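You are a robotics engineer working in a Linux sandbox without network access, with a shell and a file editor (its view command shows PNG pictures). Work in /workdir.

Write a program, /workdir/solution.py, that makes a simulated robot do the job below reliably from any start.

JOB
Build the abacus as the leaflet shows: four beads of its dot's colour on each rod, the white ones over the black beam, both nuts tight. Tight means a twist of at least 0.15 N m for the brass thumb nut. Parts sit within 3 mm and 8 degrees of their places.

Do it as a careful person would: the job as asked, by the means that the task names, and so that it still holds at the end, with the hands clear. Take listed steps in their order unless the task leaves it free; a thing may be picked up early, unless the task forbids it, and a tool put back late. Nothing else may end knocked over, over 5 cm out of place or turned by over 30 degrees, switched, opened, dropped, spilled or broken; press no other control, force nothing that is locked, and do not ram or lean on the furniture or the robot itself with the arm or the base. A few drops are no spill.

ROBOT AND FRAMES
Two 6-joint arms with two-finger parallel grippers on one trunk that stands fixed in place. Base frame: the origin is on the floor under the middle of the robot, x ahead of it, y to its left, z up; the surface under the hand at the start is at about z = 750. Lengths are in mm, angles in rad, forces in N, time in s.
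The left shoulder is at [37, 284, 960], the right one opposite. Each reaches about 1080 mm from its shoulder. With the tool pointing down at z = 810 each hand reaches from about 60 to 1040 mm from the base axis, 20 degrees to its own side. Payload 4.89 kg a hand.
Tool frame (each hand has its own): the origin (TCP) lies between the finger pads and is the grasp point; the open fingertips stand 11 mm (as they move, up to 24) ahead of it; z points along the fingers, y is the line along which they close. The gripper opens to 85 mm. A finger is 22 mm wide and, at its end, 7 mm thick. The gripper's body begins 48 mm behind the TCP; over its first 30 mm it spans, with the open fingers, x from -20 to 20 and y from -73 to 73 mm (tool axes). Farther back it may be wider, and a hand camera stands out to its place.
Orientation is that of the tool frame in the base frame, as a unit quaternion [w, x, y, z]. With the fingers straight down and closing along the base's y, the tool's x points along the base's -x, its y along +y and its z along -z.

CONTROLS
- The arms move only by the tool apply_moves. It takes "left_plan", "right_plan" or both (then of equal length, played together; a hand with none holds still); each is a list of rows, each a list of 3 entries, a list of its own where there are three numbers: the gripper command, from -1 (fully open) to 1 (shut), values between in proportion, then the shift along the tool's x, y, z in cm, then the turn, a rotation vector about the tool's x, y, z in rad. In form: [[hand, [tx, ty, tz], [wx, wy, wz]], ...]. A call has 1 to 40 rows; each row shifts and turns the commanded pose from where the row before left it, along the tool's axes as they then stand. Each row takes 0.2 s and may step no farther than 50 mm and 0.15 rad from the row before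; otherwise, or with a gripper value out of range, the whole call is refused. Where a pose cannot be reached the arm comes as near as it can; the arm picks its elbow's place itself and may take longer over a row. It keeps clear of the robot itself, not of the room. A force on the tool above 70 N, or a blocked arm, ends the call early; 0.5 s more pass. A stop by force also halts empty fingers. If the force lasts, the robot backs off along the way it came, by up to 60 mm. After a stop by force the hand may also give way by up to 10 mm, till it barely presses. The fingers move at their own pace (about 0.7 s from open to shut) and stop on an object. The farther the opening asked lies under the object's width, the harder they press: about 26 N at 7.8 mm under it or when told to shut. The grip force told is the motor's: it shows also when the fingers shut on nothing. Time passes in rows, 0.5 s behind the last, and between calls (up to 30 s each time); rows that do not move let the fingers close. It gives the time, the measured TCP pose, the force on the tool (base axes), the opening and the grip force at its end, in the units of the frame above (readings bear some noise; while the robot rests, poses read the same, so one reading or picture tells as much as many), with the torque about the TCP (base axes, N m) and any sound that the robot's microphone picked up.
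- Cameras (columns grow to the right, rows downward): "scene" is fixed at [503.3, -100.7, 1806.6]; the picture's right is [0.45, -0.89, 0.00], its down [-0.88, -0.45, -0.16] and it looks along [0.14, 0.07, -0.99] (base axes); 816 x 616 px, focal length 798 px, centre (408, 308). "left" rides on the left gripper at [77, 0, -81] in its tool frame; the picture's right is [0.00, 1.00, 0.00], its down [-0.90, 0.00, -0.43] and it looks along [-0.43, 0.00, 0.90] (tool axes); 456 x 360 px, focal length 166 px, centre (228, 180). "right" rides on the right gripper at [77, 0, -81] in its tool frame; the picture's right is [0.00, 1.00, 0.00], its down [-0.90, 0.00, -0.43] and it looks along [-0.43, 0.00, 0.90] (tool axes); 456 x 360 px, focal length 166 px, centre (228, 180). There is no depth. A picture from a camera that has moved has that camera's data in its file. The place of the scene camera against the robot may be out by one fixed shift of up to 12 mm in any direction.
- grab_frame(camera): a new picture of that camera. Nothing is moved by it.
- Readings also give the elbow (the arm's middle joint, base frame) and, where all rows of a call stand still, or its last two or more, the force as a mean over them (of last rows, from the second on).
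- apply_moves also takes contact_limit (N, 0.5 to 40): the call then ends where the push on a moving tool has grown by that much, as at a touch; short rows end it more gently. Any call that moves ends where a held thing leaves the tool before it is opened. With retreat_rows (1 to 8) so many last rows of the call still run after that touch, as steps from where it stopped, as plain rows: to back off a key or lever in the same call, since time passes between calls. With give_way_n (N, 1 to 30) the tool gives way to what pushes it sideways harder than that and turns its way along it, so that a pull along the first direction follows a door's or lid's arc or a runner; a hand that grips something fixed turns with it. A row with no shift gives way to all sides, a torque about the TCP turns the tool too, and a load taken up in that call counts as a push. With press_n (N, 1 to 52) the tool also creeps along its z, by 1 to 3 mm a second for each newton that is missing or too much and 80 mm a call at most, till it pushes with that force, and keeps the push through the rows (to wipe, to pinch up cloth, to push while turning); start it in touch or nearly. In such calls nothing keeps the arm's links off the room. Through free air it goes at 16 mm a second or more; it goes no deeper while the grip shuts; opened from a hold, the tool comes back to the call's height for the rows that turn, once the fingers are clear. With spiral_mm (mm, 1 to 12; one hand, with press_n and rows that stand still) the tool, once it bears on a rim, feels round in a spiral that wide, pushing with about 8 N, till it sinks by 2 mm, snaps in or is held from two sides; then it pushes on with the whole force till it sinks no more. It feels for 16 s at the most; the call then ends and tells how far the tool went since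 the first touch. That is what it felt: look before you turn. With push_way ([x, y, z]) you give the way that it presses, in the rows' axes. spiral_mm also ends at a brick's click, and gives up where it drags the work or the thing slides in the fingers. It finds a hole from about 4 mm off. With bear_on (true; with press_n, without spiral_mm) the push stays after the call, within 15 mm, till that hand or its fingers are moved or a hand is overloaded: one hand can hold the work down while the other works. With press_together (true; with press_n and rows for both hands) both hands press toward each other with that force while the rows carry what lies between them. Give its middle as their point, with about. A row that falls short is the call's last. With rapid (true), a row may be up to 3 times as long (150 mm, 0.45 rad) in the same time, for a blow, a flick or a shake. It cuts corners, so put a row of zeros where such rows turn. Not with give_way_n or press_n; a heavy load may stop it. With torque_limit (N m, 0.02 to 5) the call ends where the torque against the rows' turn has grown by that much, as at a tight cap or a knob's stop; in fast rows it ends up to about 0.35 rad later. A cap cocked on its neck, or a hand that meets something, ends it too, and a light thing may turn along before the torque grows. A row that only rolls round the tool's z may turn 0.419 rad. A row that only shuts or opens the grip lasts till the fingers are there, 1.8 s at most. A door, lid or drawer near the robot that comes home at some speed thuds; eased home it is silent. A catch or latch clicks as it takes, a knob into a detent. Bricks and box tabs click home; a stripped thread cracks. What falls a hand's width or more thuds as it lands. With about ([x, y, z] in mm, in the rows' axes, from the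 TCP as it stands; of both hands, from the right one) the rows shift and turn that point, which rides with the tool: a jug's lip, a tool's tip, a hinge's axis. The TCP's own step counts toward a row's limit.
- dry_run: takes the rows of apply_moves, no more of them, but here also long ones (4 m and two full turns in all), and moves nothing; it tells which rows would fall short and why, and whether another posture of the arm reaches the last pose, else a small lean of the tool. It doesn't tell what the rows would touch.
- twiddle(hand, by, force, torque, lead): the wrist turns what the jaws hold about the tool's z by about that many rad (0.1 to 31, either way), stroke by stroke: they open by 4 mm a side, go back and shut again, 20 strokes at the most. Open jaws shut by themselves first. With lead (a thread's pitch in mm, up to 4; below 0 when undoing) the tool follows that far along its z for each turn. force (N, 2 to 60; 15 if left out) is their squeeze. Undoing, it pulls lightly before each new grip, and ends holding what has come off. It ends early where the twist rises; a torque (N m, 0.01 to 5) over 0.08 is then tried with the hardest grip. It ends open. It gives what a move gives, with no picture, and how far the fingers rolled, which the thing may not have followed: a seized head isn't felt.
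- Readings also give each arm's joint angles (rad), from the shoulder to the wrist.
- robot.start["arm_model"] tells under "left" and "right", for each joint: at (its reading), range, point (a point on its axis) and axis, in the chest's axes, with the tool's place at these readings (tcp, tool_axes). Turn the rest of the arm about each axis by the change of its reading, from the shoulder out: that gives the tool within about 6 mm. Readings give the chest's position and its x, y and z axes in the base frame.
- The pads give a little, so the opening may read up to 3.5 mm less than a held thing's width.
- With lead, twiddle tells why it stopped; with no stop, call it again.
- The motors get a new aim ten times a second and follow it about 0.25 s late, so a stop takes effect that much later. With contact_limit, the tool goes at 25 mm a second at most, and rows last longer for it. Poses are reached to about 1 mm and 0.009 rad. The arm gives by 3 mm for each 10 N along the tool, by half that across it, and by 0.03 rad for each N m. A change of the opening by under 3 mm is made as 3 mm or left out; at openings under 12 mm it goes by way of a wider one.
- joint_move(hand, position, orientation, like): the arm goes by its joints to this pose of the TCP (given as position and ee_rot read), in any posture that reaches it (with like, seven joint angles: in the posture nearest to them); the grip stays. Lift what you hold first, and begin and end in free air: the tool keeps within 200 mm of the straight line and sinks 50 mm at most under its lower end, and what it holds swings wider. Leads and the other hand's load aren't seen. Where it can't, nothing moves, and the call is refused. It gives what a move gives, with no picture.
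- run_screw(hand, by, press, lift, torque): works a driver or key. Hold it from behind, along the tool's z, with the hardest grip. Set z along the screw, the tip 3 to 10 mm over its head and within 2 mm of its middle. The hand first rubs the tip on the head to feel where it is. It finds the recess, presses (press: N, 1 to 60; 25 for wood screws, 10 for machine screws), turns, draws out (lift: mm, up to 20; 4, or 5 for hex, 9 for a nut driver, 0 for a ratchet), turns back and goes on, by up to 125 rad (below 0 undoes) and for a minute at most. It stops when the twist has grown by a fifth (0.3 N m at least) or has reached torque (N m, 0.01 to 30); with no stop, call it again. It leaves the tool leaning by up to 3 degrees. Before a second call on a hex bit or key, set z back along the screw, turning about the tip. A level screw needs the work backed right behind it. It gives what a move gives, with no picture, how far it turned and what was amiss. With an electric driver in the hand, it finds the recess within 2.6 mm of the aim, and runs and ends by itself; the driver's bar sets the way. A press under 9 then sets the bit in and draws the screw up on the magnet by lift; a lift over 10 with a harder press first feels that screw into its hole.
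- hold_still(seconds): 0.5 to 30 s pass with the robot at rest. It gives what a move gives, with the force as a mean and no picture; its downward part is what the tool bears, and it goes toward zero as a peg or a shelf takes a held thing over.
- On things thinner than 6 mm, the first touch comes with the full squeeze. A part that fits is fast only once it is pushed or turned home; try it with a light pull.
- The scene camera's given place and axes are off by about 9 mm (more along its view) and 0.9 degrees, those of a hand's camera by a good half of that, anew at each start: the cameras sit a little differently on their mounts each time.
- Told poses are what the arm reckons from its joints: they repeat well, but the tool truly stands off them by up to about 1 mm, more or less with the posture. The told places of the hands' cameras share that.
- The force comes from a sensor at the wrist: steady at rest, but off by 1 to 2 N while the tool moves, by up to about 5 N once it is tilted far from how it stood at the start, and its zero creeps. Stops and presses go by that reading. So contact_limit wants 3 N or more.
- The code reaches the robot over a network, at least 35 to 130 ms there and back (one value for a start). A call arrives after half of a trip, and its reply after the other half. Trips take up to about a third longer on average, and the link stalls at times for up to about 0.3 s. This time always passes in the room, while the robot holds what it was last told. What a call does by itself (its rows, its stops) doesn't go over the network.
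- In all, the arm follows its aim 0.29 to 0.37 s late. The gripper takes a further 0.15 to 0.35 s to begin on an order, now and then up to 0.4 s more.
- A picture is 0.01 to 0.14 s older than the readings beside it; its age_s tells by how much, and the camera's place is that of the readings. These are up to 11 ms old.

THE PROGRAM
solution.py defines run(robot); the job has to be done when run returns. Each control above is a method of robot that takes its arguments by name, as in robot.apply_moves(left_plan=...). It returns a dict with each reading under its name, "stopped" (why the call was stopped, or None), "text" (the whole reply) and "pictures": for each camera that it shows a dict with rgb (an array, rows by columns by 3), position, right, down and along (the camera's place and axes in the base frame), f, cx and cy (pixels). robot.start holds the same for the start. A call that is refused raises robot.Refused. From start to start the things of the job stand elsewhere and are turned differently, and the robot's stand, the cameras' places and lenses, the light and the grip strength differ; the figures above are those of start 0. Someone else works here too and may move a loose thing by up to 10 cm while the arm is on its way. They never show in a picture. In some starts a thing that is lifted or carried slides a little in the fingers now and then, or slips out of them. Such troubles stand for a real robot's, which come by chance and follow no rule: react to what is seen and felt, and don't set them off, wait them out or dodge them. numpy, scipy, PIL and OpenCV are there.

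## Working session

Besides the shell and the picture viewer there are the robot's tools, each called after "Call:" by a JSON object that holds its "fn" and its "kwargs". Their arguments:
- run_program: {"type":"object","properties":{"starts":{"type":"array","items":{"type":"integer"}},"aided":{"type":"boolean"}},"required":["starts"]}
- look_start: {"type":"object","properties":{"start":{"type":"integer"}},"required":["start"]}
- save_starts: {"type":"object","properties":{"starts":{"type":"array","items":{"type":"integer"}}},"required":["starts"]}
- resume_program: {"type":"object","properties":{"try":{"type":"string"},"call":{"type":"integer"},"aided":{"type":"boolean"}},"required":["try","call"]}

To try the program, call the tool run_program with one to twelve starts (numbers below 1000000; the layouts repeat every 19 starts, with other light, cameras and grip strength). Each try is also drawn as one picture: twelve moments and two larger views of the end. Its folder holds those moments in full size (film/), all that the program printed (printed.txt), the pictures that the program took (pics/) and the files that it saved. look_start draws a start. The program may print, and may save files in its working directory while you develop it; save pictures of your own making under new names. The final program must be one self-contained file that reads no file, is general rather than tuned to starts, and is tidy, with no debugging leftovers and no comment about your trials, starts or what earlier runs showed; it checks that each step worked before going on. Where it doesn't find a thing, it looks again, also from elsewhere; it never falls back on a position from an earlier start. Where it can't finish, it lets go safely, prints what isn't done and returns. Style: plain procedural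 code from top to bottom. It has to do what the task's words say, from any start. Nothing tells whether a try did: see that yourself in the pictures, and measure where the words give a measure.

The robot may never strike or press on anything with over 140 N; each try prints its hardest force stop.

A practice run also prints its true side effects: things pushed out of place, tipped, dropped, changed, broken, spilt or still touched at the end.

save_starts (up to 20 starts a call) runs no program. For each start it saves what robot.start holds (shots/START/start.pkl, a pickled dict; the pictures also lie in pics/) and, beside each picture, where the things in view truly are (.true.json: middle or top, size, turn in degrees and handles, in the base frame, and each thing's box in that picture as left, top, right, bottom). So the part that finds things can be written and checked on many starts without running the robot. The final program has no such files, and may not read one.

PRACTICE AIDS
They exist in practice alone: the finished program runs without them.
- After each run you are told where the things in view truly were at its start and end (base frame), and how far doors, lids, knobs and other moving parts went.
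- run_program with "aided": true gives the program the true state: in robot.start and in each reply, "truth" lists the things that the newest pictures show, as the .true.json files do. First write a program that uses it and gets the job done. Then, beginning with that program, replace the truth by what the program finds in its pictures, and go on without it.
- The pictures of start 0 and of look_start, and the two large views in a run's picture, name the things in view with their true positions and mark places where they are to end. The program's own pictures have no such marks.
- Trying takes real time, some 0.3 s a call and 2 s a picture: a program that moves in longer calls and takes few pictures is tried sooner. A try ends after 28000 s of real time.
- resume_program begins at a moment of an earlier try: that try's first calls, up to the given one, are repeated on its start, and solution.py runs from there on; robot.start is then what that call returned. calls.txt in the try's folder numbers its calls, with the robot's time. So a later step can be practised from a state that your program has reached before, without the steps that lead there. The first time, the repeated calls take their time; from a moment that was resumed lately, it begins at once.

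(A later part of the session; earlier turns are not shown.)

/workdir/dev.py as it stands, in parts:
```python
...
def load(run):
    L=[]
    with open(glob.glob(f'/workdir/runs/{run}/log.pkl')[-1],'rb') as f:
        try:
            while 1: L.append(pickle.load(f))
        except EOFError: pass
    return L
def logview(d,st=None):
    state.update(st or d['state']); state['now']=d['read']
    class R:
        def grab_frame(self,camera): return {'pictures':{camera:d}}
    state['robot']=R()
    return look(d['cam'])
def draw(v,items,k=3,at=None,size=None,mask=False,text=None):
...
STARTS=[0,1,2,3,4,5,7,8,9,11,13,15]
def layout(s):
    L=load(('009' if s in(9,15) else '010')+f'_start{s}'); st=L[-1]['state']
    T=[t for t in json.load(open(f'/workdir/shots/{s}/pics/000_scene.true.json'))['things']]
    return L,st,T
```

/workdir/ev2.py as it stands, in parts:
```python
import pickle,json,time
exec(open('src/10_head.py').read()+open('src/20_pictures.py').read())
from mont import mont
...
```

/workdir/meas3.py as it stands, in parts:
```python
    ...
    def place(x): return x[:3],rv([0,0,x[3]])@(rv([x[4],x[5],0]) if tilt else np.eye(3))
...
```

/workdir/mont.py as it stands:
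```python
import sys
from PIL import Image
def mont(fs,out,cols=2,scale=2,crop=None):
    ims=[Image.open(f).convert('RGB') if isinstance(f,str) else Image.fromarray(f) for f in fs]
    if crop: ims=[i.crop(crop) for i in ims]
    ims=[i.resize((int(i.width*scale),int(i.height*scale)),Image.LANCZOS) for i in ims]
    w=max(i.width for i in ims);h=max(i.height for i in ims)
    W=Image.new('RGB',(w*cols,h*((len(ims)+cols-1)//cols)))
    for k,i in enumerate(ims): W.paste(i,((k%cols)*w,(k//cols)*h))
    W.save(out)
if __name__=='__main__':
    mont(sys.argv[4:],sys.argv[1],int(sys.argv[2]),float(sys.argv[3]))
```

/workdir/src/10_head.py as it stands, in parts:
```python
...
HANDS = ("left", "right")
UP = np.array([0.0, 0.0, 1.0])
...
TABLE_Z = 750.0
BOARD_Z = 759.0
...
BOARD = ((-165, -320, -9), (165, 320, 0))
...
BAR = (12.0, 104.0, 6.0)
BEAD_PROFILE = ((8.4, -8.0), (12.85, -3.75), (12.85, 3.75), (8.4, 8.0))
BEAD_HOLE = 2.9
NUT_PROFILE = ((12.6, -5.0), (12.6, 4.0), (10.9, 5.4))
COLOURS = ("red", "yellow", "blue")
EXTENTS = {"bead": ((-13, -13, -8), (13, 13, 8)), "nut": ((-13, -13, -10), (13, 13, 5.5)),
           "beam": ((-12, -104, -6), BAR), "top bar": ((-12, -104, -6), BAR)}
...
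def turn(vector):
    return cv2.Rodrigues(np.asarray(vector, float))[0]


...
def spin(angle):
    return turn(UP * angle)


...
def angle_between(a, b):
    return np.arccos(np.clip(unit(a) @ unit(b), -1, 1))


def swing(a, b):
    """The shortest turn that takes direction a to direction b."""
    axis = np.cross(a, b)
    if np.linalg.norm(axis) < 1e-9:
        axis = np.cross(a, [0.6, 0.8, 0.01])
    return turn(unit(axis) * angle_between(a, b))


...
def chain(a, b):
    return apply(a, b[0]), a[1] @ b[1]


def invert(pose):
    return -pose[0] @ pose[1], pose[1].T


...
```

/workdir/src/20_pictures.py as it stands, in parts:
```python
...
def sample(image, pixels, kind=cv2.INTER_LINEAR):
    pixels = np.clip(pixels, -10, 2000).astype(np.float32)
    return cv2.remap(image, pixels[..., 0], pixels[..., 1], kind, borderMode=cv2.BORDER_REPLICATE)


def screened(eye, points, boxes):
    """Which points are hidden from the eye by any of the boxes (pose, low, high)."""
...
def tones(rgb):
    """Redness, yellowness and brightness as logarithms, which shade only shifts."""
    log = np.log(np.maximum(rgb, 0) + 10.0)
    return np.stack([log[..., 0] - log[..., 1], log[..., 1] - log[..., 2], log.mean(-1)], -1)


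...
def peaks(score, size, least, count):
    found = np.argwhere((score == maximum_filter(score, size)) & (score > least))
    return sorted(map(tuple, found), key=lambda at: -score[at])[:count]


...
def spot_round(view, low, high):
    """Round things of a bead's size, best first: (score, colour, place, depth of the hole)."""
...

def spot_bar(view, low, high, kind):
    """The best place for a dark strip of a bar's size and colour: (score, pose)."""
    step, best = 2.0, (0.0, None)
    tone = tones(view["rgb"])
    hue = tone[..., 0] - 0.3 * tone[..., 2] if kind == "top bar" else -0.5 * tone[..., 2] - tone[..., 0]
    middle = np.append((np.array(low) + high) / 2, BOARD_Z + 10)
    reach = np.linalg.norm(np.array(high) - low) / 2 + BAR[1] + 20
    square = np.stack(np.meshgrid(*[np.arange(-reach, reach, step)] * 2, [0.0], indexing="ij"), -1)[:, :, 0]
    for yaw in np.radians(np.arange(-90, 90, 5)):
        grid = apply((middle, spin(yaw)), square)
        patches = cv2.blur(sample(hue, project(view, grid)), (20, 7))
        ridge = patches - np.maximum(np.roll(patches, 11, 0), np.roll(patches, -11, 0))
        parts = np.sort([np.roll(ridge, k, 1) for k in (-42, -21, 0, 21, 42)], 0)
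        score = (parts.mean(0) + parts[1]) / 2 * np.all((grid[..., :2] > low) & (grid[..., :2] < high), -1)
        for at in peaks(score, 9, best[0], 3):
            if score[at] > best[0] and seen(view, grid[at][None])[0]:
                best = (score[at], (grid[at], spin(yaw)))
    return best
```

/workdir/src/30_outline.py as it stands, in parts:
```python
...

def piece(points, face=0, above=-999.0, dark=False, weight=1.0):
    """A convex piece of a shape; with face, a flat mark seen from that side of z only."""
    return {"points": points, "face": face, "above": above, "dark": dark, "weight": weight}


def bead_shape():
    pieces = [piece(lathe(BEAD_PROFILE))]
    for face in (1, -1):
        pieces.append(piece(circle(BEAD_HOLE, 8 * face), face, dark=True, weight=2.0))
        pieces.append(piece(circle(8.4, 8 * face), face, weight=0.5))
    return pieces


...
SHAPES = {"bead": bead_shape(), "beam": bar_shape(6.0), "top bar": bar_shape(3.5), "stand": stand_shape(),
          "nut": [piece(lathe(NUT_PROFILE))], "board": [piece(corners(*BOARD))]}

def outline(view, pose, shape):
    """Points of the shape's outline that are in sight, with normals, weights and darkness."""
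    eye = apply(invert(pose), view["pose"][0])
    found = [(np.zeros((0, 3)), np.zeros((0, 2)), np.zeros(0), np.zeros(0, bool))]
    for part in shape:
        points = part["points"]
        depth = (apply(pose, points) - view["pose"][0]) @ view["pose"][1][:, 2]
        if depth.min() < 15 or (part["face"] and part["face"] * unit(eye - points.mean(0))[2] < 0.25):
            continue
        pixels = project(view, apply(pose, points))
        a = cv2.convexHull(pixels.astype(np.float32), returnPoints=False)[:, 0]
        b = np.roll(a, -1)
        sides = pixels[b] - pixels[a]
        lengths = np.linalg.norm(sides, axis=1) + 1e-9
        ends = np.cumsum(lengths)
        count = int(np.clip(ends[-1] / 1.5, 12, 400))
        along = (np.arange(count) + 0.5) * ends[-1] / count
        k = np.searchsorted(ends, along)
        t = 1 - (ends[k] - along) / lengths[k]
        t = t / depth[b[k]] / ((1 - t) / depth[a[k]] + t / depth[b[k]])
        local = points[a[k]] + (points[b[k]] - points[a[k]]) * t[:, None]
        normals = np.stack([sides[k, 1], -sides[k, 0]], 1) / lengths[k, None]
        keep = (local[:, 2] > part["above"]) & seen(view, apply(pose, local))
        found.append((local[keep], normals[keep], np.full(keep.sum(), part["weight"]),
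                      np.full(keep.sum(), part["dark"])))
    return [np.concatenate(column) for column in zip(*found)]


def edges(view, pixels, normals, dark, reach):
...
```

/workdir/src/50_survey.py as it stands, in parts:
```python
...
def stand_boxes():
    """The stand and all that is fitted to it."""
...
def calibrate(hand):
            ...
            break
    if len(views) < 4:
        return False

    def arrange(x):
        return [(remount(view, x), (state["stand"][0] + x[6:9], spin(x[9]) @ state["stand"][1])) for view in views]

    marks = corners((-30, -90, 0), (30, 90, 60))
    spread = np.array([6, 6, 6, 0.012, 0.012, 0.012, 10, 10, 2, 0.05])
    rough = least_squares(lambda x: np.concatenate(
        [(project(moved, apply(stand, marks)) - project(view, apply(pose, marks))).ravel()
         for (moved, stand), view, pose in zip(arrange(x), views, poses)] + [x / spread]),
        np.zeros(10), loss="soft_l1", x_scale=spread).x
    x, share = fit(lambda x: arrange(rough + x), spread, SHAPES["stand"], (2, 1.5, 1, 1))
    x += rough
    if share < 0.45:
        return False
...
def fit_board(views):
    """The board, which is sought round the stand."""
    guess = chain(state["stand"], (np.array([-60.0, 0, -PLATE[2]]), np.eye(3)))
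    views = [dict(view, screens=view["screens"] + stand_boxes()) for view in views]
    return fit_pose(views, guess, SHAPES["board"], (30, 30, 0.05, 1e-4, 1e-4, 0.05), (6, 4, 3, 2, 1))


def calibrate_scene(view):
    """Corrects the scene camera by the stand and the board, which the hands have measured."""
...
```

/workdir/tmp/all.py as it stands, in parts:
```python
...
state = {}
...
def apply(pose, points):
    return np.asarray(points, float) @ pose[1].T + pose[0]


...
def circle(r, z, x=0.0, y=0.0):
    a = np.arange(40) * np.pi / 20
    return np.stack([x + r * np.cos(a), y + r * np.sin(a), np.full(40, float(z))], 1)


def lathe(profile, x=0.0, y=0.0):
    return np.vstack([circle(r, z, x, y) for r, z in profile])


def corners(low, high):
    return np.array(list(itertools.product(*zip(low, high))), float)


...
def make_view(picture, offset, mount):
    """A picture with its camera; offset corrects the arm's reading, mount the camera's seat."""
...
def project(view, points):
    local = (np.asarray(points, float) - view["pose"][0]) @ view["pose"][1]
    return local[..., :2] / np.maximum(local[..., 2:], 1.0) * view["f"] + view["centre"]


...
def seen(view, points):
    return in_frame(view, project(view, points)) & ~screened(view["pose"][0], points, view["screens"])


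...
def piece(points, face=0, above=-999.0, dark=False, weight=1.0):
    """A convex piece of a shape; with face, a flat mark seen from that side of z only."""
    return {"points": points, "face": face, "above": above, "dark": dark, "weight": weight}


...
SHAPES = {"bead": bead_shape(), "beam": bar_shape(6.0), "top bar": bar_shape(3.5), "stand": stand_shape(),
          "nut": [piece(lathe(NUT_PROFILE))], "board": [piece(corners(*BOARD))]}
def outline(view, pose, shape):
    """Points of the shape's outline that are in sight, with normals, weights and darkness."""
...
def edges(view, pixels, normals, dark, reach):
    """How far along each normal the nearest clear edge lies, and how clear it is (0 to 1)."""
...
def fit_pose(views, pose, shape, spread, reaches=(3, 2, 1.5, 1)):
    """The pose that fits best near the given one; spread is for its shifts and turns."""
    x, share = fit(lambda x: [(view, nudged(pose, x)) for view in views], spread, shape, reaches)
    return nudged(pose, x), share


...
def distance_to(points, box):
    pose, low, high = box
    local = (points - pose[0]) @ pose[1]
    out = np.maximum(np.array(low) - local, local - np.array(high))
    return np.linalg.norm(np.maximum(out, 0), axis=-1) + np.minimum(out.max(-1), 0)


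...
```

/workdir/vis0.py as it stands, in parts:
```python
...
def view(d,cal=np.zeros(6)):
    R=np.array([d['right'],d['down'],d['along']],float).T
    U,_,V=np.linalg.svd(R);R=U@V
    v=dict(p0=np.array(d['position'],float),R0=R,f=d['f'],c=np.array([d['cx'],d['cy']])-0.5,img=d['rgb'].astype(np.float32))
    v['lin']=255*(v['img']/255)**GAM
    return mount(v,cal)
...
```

View /workdir/tmp/a.png

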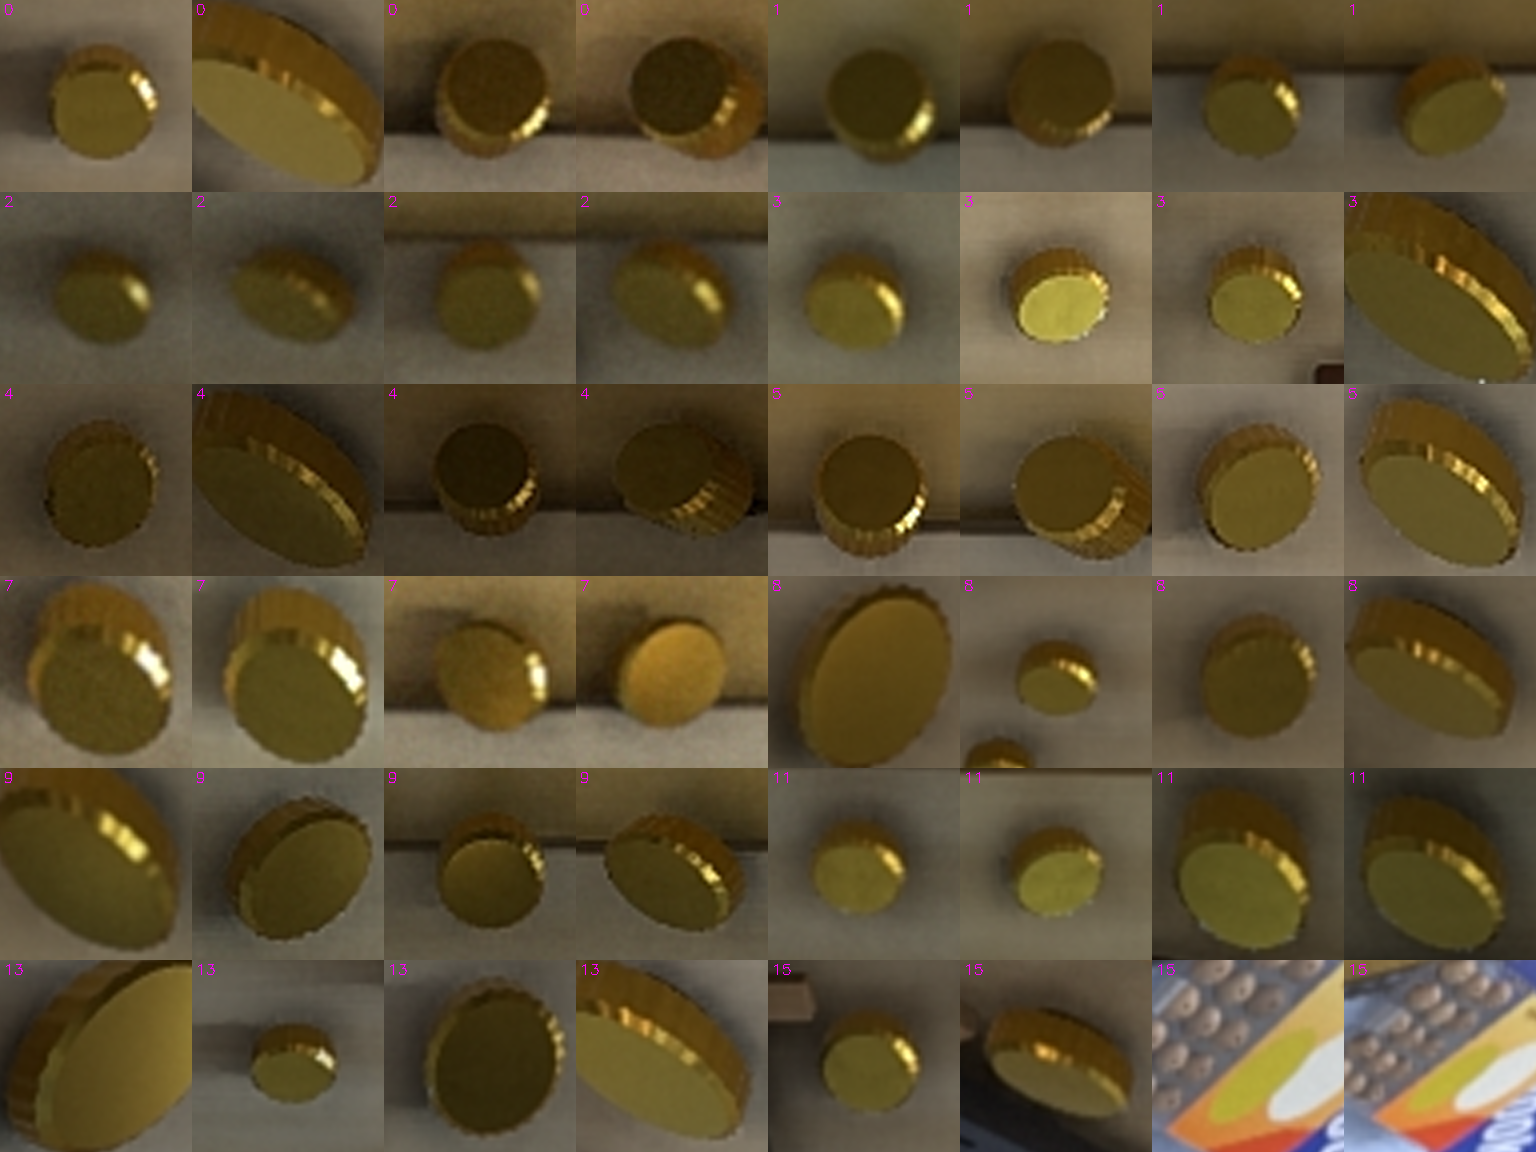

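View /workdir/tmp/b.png

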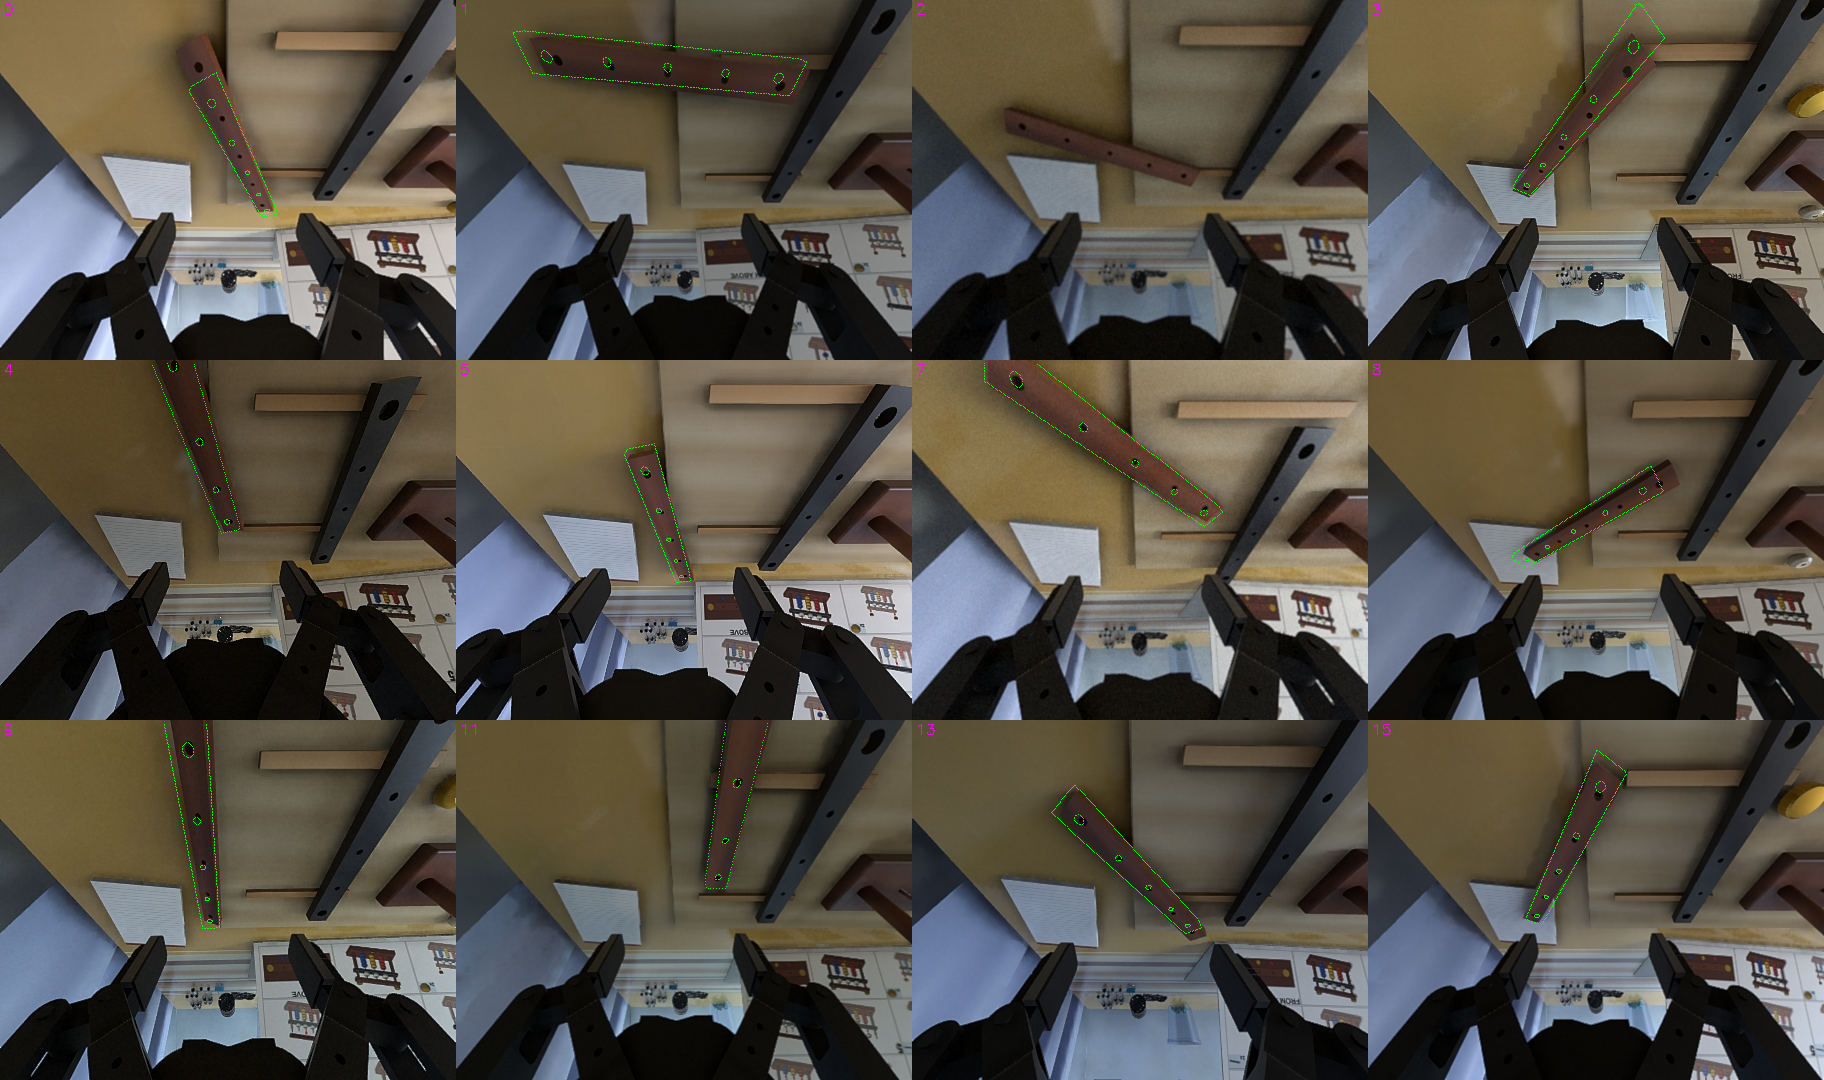

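```bash
cd /workdir && cat > t3.py <<'E'
from dev import *
ims=[]
L,st,T=layout(15); V=[logview(d,st) for d in L]; c=state['stand'][0]
q=c+(-239,12,-15)
W=sorted([w for w in V[1:-1] if seen(w,q+corners((-15,-15,0),(15,15,0))).all()],key=lambda w:np.linalg.norm(w['pose'][0]-q))
for w in W[:5]: ims.append(draw(w,[],6,q,(30,30)))
L=pickle.load(open('runs/003_start0/log.pkl','rb')); cal=np.load('tmp/cal0.npy')
for i in (18,19,20):
    v=make_view(L[i],np.zeros(3),cal); ims.append(draw(v,[],6,np.array([668,-199,767.]),(30,30)))
L=pickle.load(open('runs/005_start0/log.pkl','rb'))
for i in (13,14,15,16):
    v=make_view(L[i],np.zeros(3),cal); ims.append(cv2.resize(L[i]['rgb'][180:260,188:268],(360,360),interpolation=cv2.INTER_CUBIC))
mont(ims,'tmp/a.png',4,1)
E
python3 t3.py
```

```text
(no output)
```

View /workdir/tmp/a.png

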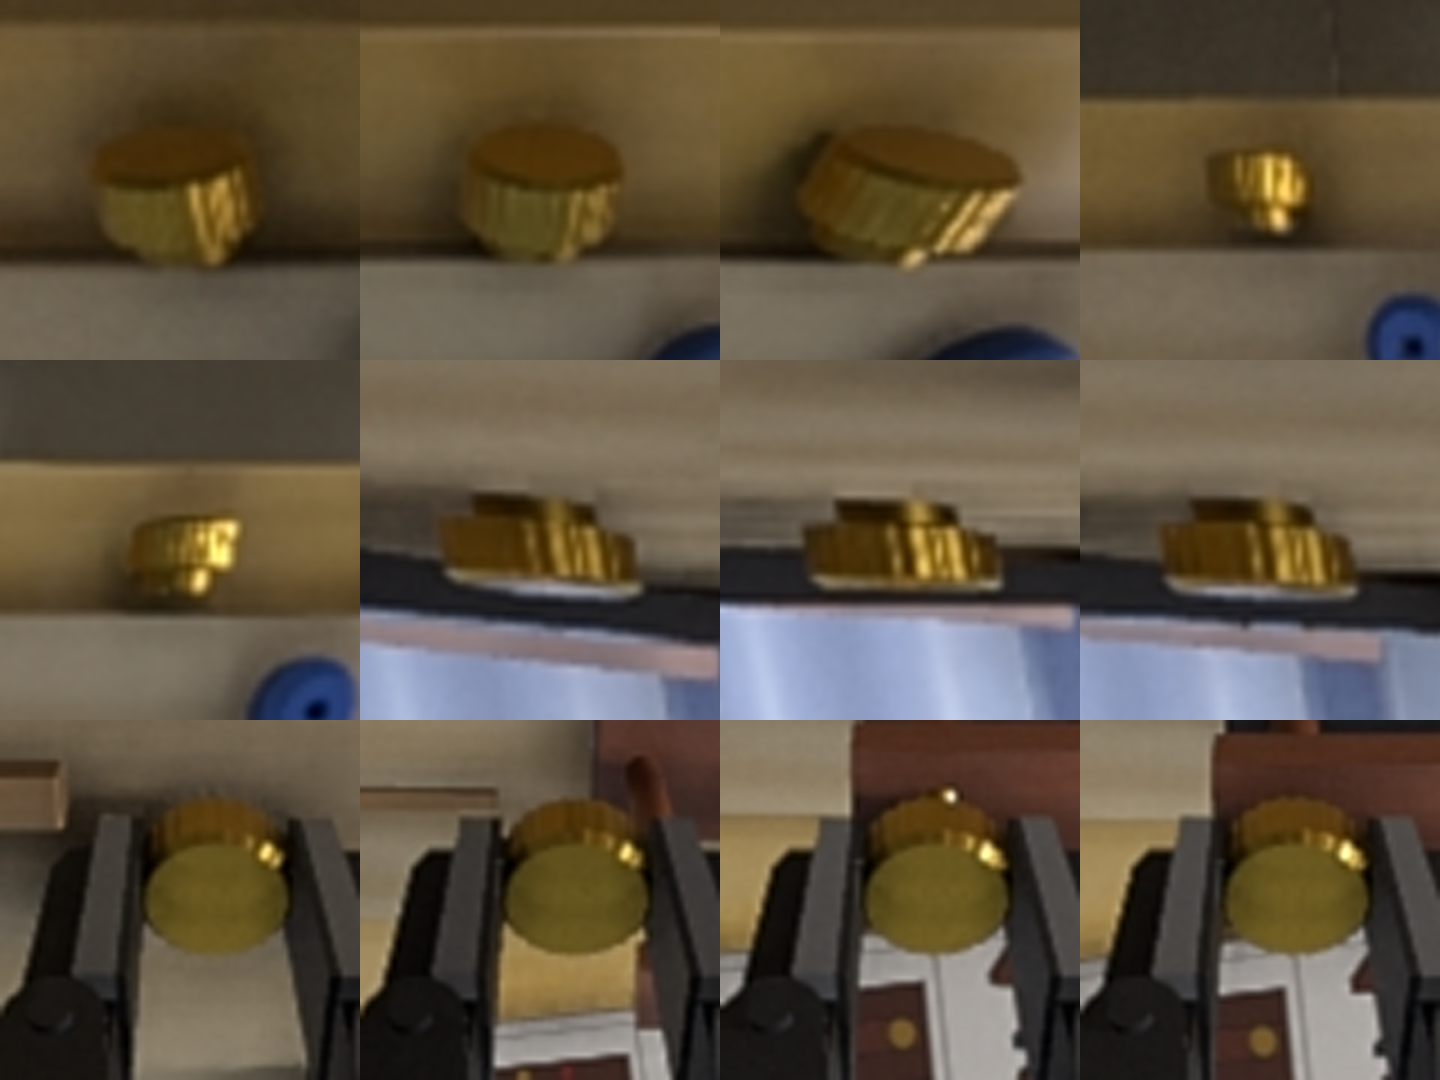

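```bash
cd /workdir && cat > t4.py <<'E'
from dev import *
# profile fit: joint over several layouts
def nut_shape(q):
    r,lo,ch,rt,top,rc=q
    return [piece(lathe(((r,lo),(r,ch),(rt,top)))),piece(circle(rt,top),1),piece(lathe(((rc,-10),(rc,lo))))]
def bead_sh(q):
    r,b,rt,h,ho=q
    return [piece(lathe(((rt,-h),(r,-b),(r,b),(rt,h)))),piece(circle(ho,h),1,dark=True),piece(circle(rt,h),1)]
def profile(sets,mk,q0,sp,occl=None):
    q=np.array(q0,float); P=[p for _,p in sets]
    for reach in (2,1.5,1,1):
        for i,(W,p) in enumerate(sets):
            P[i]=fit_pose(W,P[i],mk(q)[:2],(3,3,.02,1e-4,1e-4,1e-4),(2,1.5,1))[0]
        A=[];B=[];Wt=[]
        sh=mk(q)
        for (W,_),p in zip(sets,P):
            for v in W:
                for k,pc in enumerate(sh):
                    w=dict(v)
                    l,n,wt,dk=outline(w,p,[pc])
                    if not len(l): continue
                    u=project(v,apply(p,l))
                    if occl and k==2:
                        hull=cv2.convexHull(project(v,apply(p,sh[0]['points'])).astype(np.float32))
                        m=np.array([cv2.pointPolygonTest(hull,tuple(map(float,a)),True)<-1.5 for a in u]); l,n,dk,u=l[m],n[m],dk[m],u[m]
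                        if not len(l): continue
                    off,cl=edges(v,u,n,dk,reach)
                    idx=np.linalg.norm(l[:,None]-pc['points'][None],axis=2).argmin(1)
                    J=[np.sum((project(v,apply(p,l+mk(q+1e-2*e)[k]['points'][idx]-pc['points'][idx]))-u)*n,1)*100 for e in np.eye(len(q))]
                    A.append(np.stack(J,1));B.append(off);Wt.append(cl)
        A,B,Wt=np.vstack(A),np.concatenate(B),np.concatenate(Wt); d=np.zeros(len(q))
        for it in range(8):
            t=Wt/(1+((A@d-B)/.4)**2); d=np.linalg.solve(A.T@(A*t[:,None])+np.diag(1/np.array(sp)**2),A.T@(t*B))
        q+=d
    print(q)
nuts={0:[(-93,-129)],3:[(-198,19),(-71,-127)],4:[(-115,-85)],5:[(-107,-60)],7:[(-85,-25)],8:[(-159,-71),(-111,-100)],9:[(-122,-41)],11:[(-200,28),(-74,-55)],13:[(-153,-29),(-126,-100)],15:[(-91,-142)]}
NS=[];BS=[]
for s in nuts:
    L,st,T=layout(s); V=[logview(d,st) for d in L]; c=st['stand'][0]
    R=[v for v,d in zip(V,L) if d['cam']=='right']
    def near(q): return [w for w in R if seen(w,q+corners((-15,-15,0),(15,15,0))).all() and np.linalg.norm(w['pose'][0]-q)<220]
    for n in nuts[s]:
        q=c+(*n,-8); W=near(q); p=fit_pose([w for w in R if seen(w,q[None])[0]],(q,np.eye(3)),SHAPES['nut'],(3,3,.02,1e-4,1e-4,1e-4),(4,3,2))[0]; NS.append((W,p))
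    for t in T:
        q=np.array(t['centre'])
        if 'bead' in t['name'] and q[2]==767 and len(near(q))>2: BS.append((near(q),(q,np.eye(3))))
profile(NS,nut_shape,(12.6,-5,4,11,5.4,8),[1]*6,True)
profile(BS[:25],bead_sh,(12.85,3.75,8.4,8,2.9),[1]*5)
E
python3 t4.py
```

```text
[12.57 -5.03  3.76 11.13  5.52  8.26]
[12.69  3.9   8.54  8.    3.47]
```

```bash
cd /workdir && python3 - <<'E'
s=open('src/10_head.py').read()
s=s.replace("BEAD_PROFILE = ((8.4, -8.0), (12.85, -3.75), (12.85, 3.75), (8.4, 8.0))\nBEAD_HOLE = 2.9\nNUT_PROFILE = ((12.6, -5.0), (12.6, 4.0), (10.9, 5.4))",
"BEAD_PROFILE = ((8.5, -8.0), (12.8, -3.9), (12.8, 3.9), (8.5, 8.0))\nNUT_HEAD = ((12.6, -5.0), (12.6, 3.8), (11.1, 5.5))\nNUT_COLLAR = ((8.2, -10.0), (8.2, -5.0))")
open('src/10_head.py','w').write(s)
s=open('src/30_outline.py').read()
s=s.replace('''def piece(points, face=0, above=-999.0, dark=False, weight=1.0):
    """A convex piece of a shape; with face, a flat mark seen from that side of z only."""
    return {"points": points, "face": face, "above": above, "dark": dark, "weight": weight}''','''def piece(points, face=0, above=-999.0, behind=False, dark=False, weight=1.0):
    """A convex piece of a shape. With face it is a flat mark seen from that side of z only;
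    with behind it counts only where it stands out from the shape's first piece."""
    return {"points": points, "face": face, "above": above, "behind": behind, "dark": dark, "weight": weight}''')
s=s.replace("circle(BEAD_HOLE, 8 * face)","circle(3.4, 8 * face)").replace("circle(8.4, 8 * face)","circle(8.5, 8 * face)")
s=s.replace('''"nut": [piece(lathe(NUT_PROFILE))], "board"''','''"nut": [piece(lathe(NUT_HEAD)), piece(circle(*NUT_HEAD[-1]), 1), piece(lathe(NUT_COLLAR), behind=True)],
          "board"''')
s=s.replace('''        keep = (local[:, 2] > part["above"]) & seen(view, apply(pose, local))
''','''        keep = (local[:, 2] > part["above"]) & seen(view, apply(pose, local))
        if part is shape[0]:
            border = (pixels[a[k]], normals)
        elif part["behind"] and border:
            keep &= np.sum((project(view, apply(pose, local))[:, None] - border[0]) * border[1], 2).max(1) > 0.7
''')
s=s.replace('''    eye = apply(invert(pose), view["pose"][0])
''','''    eye, border = apply(invert(pose), view["pose"][0]), None
''')
open('src/30_outline.py','w').write(s)

s=open('src/20_pictures.py').read()
i=s.index('def spot_bar')
s=s[:i]+'''def spot_bars(view, low, high, kind):
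    """Strips of a bar's size and colour, best first: (score, pose)."""
    step, found = 3.0, []
    tone = tones(view["rgb"])
    hue = tone[..., 0] - 0.3 * tone[..., 2] if kind == "top bar" else -0.5 * tone[..., 2] - tone[..., 0]
    middle = np.append((np.array(low) + high) / 2, BOARD_Z + 10)
    reach = np.linalg.norm(np.array(high) - low) / 2 + BAR[1] + 30
    square = np.stack(np.meshgrid(*[np.arange(-reach, reach, step)] * 2, [0.0], indexing="ij"), -1)[:, :, 0]
    for yaw in np.radians(np.arange(-90, 90, 4)):
        grid = apply((middle, spin(yaw)), square)
        patches = cv2.blur(sample(hue, project(view, grid)), (7, 5))
        ridge = patches - np.maximum(np.roll(patches, 7, 0), np.roll(patches, -7, 0))
        parts = np.sort([np.roll(ridge, k, 1) for k in range(-31, 32, 7)], 0)
        beyond = np.maximum(np.roll(ridge, 39, 1), 0) + np.maximum(np.roll(ridge, -39, 1), 0)
        score = (parts.mean(0) + parts[2]) / 2 - 0.1 * beyond
        score *= np.all((grid[..., :2] > low) & (grid[..., :2] < high), -1)
        found += [(score[at], (grid[at], spin(yaw))) for at in peaks(score, 11, 0.06, 3)]
    best = []
    for score, pose in sorted(found, key=lambda spot: -spot[0]):
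        if seen(view, pose[0][None])[0] and all(np.linalg.norm(pose[0] - kept[0]) > 35 for _, kept in best):
            best.append((score, pose))
    return best[:3]


'''
open('src/20_pictures.py','w').write(s)
s=open('src/50_survey.py').read()
s=s.replace("spread = np.array([6, 6, 6, 0.012","spread = np.array([5, 5, 10, 0.012")
open('src/50_survey.py','w').write(s)
E
cat > src/55_measure.py <<'E'
def floor_at(place):
    """The height of the board or the table under a place."""
    return BOARD_Z if edge_distance(place) > 0 else TABLE_Z


def edge_distance(place):
    """How far inside the board's edge a place lies."""
    return np.min(np.array(BOARD[1][:2]) - np.abs(apply(invert(state["board"]), place)[:2]))


def at_height(view, place, z):
    """The point at height z on the camera's ray through a place."""
    eye = view["pose"][0]
    return eye + (place - eye) * (z - eye[2]) / (place[2] - eye[2])


def measure_round(views, kind, place):
    """The pose of a bead or nut that the last view shows about there, and its share of edges."""
    shape, lift = SHAPES[kind], -EXTENTS[kind][0][2]
    results = []
    for floor in (BOARD_Z, TABLE_Z):
        start = at_height(views[-1], place, floor + lift)
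        if (edge_distance(start) > -10) if floor == BOARD_Z else (edge_distance(start) < -6):
            pose, share = fit_pose(views, (start, np.eye(3)), shape, (4, 4, 0.3, 0.01, 0.01, 1e-4), (4, 3, 2, 1.5, 1))
            results.append((share + 0.06, pose))
    if max(results, key=lambda result: result[0])[0] < 0.66 or abs(edge_distance(place)) < 22:
        tries = []
        for tilt, count in ((0.35, 6), (0.75, 8), (1.15, 10), (np.pi / 2, 12)):
            for way in np.arange(count) * 2 * np.pi / count:
                start = (at_height(views[-1], place, floor_at(place) + 12), spin(way) @ turn([0, tilt, 0]))
                tries.append(fit_pose(views, start, shape, (4, 4, 3, 0.15, 0.15, 0.15), (3, 2, 1.5))[::-1])
        for _, start in sorted(tries, key=lambda result: -result[0])[:5]:
            results.append(fit_pose(views, start, shape, (3, 3, 2, 0.2, 0.2, 0.2), (2, 1.5, 1, 1))[::-1])
    share, (p, R) = max(results, key=lambda result: result[0])
    axis = -R[:, 2] if kind == "bead" and R[2, 2] < 0 else R[:, 2]
    return (p, swing(UP, axis)), share


def measure_bar(views, kind, pose):
    """The pose of a bar that lies about there, and its share of edges."""
    shape, tries = SHAPES[kind], []
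    for along, roll in itertools.product((0, -7, 7, -15, 15), (0, -0.4, 0.4)):
        start = chain(pose, (np.array([0, along, 0]), turn([0, roll, 0])))
        tries.append(fit_pose(views, start, shape, (6, 6, 5, 0.1, 0.1, 0.1), (6, 4, 3, 2))[::-1])
    results = [fit_pose(views, start, shape, (4, 4, 4, 0.2, 0.2, 0.2), (3, 2, 1.5, 1))
               for _, start in sorted(tries, key=lambda result: -result[0])[:3]]
    return max(results, key=lambda result: result[1])


E
cat > t5.py <<'E'
from dev import *
ims=[]
for s in STARTS:
    L,st,T=layout(s)
    V=[logview(d,st) for d in L]
    state['board']=fit_board([v for v,d in zip(V,L) if d['tag']=='calibrate'])[0]
    v=calibrate_scene(V[-1]); c=state['stand'][0]
    f=spot_round(v,c[:2]-(290,400),c[:2]+(125,450))
    B=[t for t in T if 'bead' in t['name']]; P=np.array([t['centre'] for t in B])
    nuts=[q[2] for q in f if q[1]=='yellow' and np.linalg.norm((P-q[2])[:,:2],axis=1).min()>15 and distance_to(q[2],stand_boxes()[0])>5 and q[2][1]-c[1]<300][:2]
    out=[]
    for kind,q,t in [('bead',np.array(t['centre']),t) for t in B]+[('nut',q,None) for q in nuts]:
        best=None
        for h in HANDS:
            W=[(w,d) for w,d in zip(V,L) if d['cam']==h and seen(w,q+corners((-15,-15,0),(15,15,0))).all() and not screened(w['pose'][0],q[None],stand_boxes())[0]]
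            ang=lambda w: angle_between(q-w['pose'][0],w['tool'][1]@[-.3,0,1])
            lo=[w for w,d in W if d['tag']=='low' and ang(w)<.6 and np.linalg.norm(q-w['pose'][0])<215]; hi=[w for w,d in W if d['tag']=='high']
            if lo and hi: best=[min(hi,key=ang),min(lo,key=ang)]
        if best is None: continue
        w=best[-1]; sp=spot_round(w,q[:2]-40,q[:2]+40); col='yellow' if t is None else t['name'].split()[0]
        sp=[x for x in sp if x[1]==col and np.linalg.norm((x[2]-q)[:2])<20]
        if not sp: print('   no spot',s,col,q); continue
        t0=time.time(); p,sh=measure_round(best,kind,sp[0][2]); t0=time.time()-t0
        tl=np.degrees(angle_between(p[1][:,2],UP))
        alt=measure_round(best,'nut' if kind=='bead' else 'bead',sp[0][2])[1] if col=='yellow' else 0
        odd=t is None or t['tilt']>3 or tl>3 or sh<.55 or col=='yellow'
        if odd:
            print(s,kind,col,'err',p[0]-q,'tilt',round(tl),t and t['tilt'],'share %.2f alt %.2f spot %.2f hole %.1f t %.1f'%(sh,alt,sp[0][0],sp[0][3],t0))
            if tl>3 or (t and t['tilt']>3): ims.append(draw(w,[(p,SHAPES[kind])],4,q,(24,24),text=str(s)))
        else: out.append('%s%.2f/%.1f'%(col[0],sh,np.linalg.norm(p[0]-q)))
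    print('   ',*out)
mont(ims,'tmp/a.png',8,1)
E
python3 t5.py
```

```text
0 bead yellow err [ 0.67 -1.4   0.16] tilt 0 0 share 0.78 alt 0.63 spot 0.68 hole 0.3 t 0.0
0 nut yellow err [0.05 0.71 2.03] tilt 0 None share 0.74 alt 0.64 spot 0.68 hole 0.0 t 0.0
0 nut yellow err [ 1.15  2.35 -4.06] tilt 49 None share 0.74 alt 0.44 spot 0.64 hole 0.2 t 0.4
    r0.80/1.6 b0.81/1.3 r0.81/0.9 b0.87/1.1
1 bead yellow err [ 1.2  -0.67  0.05] tilt 0 0 share 0.68 alt 0.57 spot 0.54 hole 1.1 t 0.0
1 bead red err [ 1.72 -0.69 -0.04] tilt 36 36 share 0.61 alt 0.00 spot 0.70 hole 1.2 t 0.4
1 bead yellow err [ 1.12 -0.75  0.01] tilt 0 0 share 0.70 alt 0.54 spot 0.56 hole 1.5 t 0.3
1 bead yellow err [-1.32 -0.89  0.01] tilt 0 0 share 0.77 alt 0.59 spot 0.81 hole 1.5 t 0.0
1 nut yellow err [ 1.25  2.13 -5.16] tilt 50 None share 0.63 alt 0.39 spot 0.54 hole 0.0 t 0.4
1 nut yellow err [ 1.91 -0.37  1.95] tilt 0 None share 0.60 alt 0.48 spot 0.53 hole 0.0 t 0.4
    b0.78/1.3 b0.84/1.1
2 bead yellow err [1.48 1.09 0.  ] tilt 0 0 share 0.61 alt 0.48 spot 0.92 hole 1.2 t 0.4
2 bead yellow err [ 1.34  0.92 -0.1 ] tilt 0 0 share 0.61 alt 0.53 spot 0.75 hole 1.3 t 0.3
2 bead blue err [ 0.29  1.18 -1.26] tilt 34 34 share 0.74 alt 0.00 spot 0.92 hole 1.0 t 0.4
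2 nut yellow err [1.24 0.34 1.99] tilt 0 None share 0.51 alt 0.49 spot 0.63 hole 0.2 t 0.4
2 nut yellow err [1.33 0.57 1.96] tilt 0 None share 0.51 alt 0.36 spot 0.64 hole 0.0 t 0.4
    r0.76/1.0 b0.78/1.9 r0.69/2.0
3 bead yellow err [-1.03 -1.4   0.04] tilt 0 0 share 0.79 alt 0.56 spot 0.44 hole 1.2 t 0.3
3 bead red err [-0.28 -1.36 -0.69] tilt 88 90 share 0.66 alt 0.00 spot 0.57 hole 0.4 t 0.3
3 bead yellow err [-1.64  0.55  0.08] tilt 0 0 share 0.85 alt 0.64 spot 0.49 hole 1.2 t 0.3
3 bead blue err [-0.77 -1.02  0.77] tilt 21 22 share 0.76 alt 0.00 spot 0.83 hole 1.3 t 0.4
3 nut yellow err [ 0.96 -1.02  1.97] tilt 0 None share 0.77 alt 0.54 spot 0.58 hole -0.0 t 0.0
3 nut yellow err [0.81 0.22 2.01] tilt 0 None share 0.72 alt 0.56 spot 0.60 hole 0.0 t 0.0
    b0.88/1.1 r0.80/1.2
4 bead red err [0.26 0.93 1.07] tilt 89 90 share 0.71 alt 0.00 spot 0.62 hole 0.3 t 0.3
4 bead yellow err [ 0.87  1.33 -0.53] tilt 27 27 share 0.68 alt 0.54 spot 0.46 hole 1.0 t 0.3
4 bead yellow err [ 0.78  0.81 -0.07] tilt 0 0 share 0.83 alt 0.63 spot 0.56 hole 0.4 t 0.0
4 bead yellow err [ 1.53 -0.59 -0.08] tilt 26 27 share 0.79 alt 0.57 spot 0.26 hole 1.1 t 0.3
4 nut yellow err [ 0.27 -0.84  2.01] tilt 0 None share 0.70 alt 0.44 spot 0.76 hole 0.1 t 0.0
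4 nut yellow err [ 0.82 -0.36 -4.32] tilt 53 None share 0.73 alt 0.54 spot 0.50 hole 0.3 t 0.4
    b0.85/1.2 r0.80/1.1 b0.89/1.6
5 bead yellow err [ 0.77  0.34 -0.07] tilt 0 0 share 0.80 alt 0.64 spot 0.60 hole 0.5 t 0.0
5 bead yellow err [-1.27 -0.31 -0.04] tilt 0 0 share 0.89 alt 0.70 spot 0.74 hole 0.5 t 0.3
5 bead blue err [-1.09 -0.66 -0.15] tilt 47 47 share 0.78 alt 0.00 spot 0.92 hole 1.3 t 0.4
5 nut yellow err [ 4.65  0.61 -5.17] tilt 51 None share 0.77 alt 0.48 spot 0.62 hole 0.1 t 0.4
5 nut yellow err [0.69 0.53 2.  ] tilt 0 None share 0.80 alt 0.58 spot 0.69 hole 0.0 t 0.0
    r0.86/0.8 r0.86/0.8 b0.85/0.5 r0.88/1.2
7 bead red err [ 1.32 -0.92 -1.24] tilt 49 50 share 0.72 alt 0.00 spot 0.79 hole 1.5 t 0.3
7 bead yellow err [-0.17 -1.32  0.05] tilt 0 0 share 0.77 alt 0.65 spot 0.79 hole 1.3 t 0.4
7 bead yellow err [-0.03 -1.28  0.08] tilt 0 0 share 0.77 alt 0.63 spot 0.73 hole 0.4 t 0.0
7 bead yellow err [ 0.05 -1.4  -0.  ] tilt 0 0 share 0.76 alt 0.62 spot 0.78 hole 1.3 t 0.0
7 nut yellow err [0.2  0.56 2.  ] tilt 0 None share 0.74 alt 0.48 spot 0.65 hole 0.1 t 0.0
7 nut yellow err [ 1.9   0.69 -3.74] tilt 15 None share 0.51 alt 0.49 spot 0.53 hole 0.1 t 0.4
    r0.79/1.4 b0.79/1.5
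8 bead yellow err [ 0.43 -0.8  -0.01] tilt 0 0 share 0.83 alt 0.63 spot 0.57 hole 0.3 t 0.0
8 bead yellow err [ 0.27 -0.59 -0.15] tilt 0 0 share 0.72 alt 0.58 spot 0.51 hole 1.2 t 0.3
8 nut yellow err [ 0.89 -1.3   1.87] tilt 0 None share 0.76 alt 0.51 spot 0.64 hole 0.3 t 0.0
8 nut yellow err [0.25 0.2  2.03] tilt 0 None share 0.69 alt 0.43 spot 0.70 hole 0.1 t 0.0
    r0.85/0.8 b0.86/0.7 b0.81/0.5 r0.74/1.1 b0.89/0.8
9 bead yellow err [-0.12  0.88  0.07] tilt 0 0 share 0.69 alt 0.56 spot 0.65 hole 1.5 t 0.4
9 bead yellow err [ 2.07 -0.66 -0.02] tilt 0 0 share 0.81 alt 0.64 spot 0.84 hole 1.2 t 0.0
9 nut yellow err [0.17 0.2  2.02] tilt 0 None share 0.80 alt 0.54 spot 0.72 hole 0.1 t 0.0
9 nut yellow err [0.56 0.9  1.95] tilt 0 None share 0.72 alt 0.57 spot 0.61 hole 0.1 t 0.4
    b0.83/0.9 b0.90/2.3 r0.86/2.2 b0.84/1.1
11 bead yellow err [-0.69  0.54  0.18] tilt 0 0 share 0.79 alt 0.45 spot 0.47 hole 0.5 t 0.0
11 bead yellow err [0.4  0.49 1.58] tilt 2 0 share 0.75 alt 0.65 spot 0.57 hole 1.0 t 0.3
11 bead blue err [-1.32  0.89  0.47] tilt 52 51 share 0.69 alt 0.00 spot 0.82 hole 0.3 t 0.3
11 nut yellow err [-0.01 -1.7   2.06] tilt 0 None share 0.64 alt 0.50 spot 0.60 hole 0.0 t 0.4
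11 nut yellow err [ 0.67 -0.13  2.01] tilt 0 None share 0.74 alt 0.53 spot 0.57 hole 0.6 t 0.0
    b0.89/0.7 b0.84/1.0 r0.75/1.0
13 bead red err [-0.49 -0.36  0.84] tilt 89 90 share 0.72 alt 0.00 spot 0.72 hole 0.4 t 0.4
13 bead yellow err [0.47 1.99 0.  ] tilt 0 0 share 0.83 alt 0.61 spot 0.73 hole 1.4 t 0.4
13 bead yellow err [ 0.35  2.2  -0.01] tilt 0 0 share 0.84 alt 0.64 spot 0.74 hole 0.3 t 0.0
13 bead yellow err [ 0.92  1.97 -0.08] tilt 0 0 share 0.81 alt 0.62 spot 0.72 hole 0.3 t 0.0
13 nut yellow err [0.06 0.83 1.96] tilt 0 None share 0.77 alt 0.51 spot 0.63 hole 0.6 t 0.0
13 nut yellow err [0.   1.47 2.  ] tilt 0 None share 0.68 alt 0.42 spot 0.76 hole 0.1 t 0.0
    r0.82/1.1 b0.83/0.5 b0.82/0.7
15 bead yellow err [-0.04 -0.3   0.05] tilt 0 0 share 0.76 alt 0.63 spot 0.69 hole 1.4 t 0.0
15 bead yellow err [ 0.41 -0.36  0.14] tilt 89 90 share 0.61 alt 0.50 spot 0.44 hole 0.7 t 0.3
15 bead yellow err [-0.23  0.01  0.09] tilt 0 0 share 0.73 alt 0.62 spot 0.80 hole 1.5 t 0.0
15 nut yellow err [0.56 1.04 2.  ] tilt 0 None share 0.60 alt 0.54 spot 0.58 hole 0.1 t 0.4
15 nut yellow err [ 0.17 -0.46 -5.36] tilt 83 None share 0.50 alt 0.43 spot 0.46 hole 0.3 t 0.4
    b0.85/0.5 r0.81/0.7 b0.83/0.2
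```

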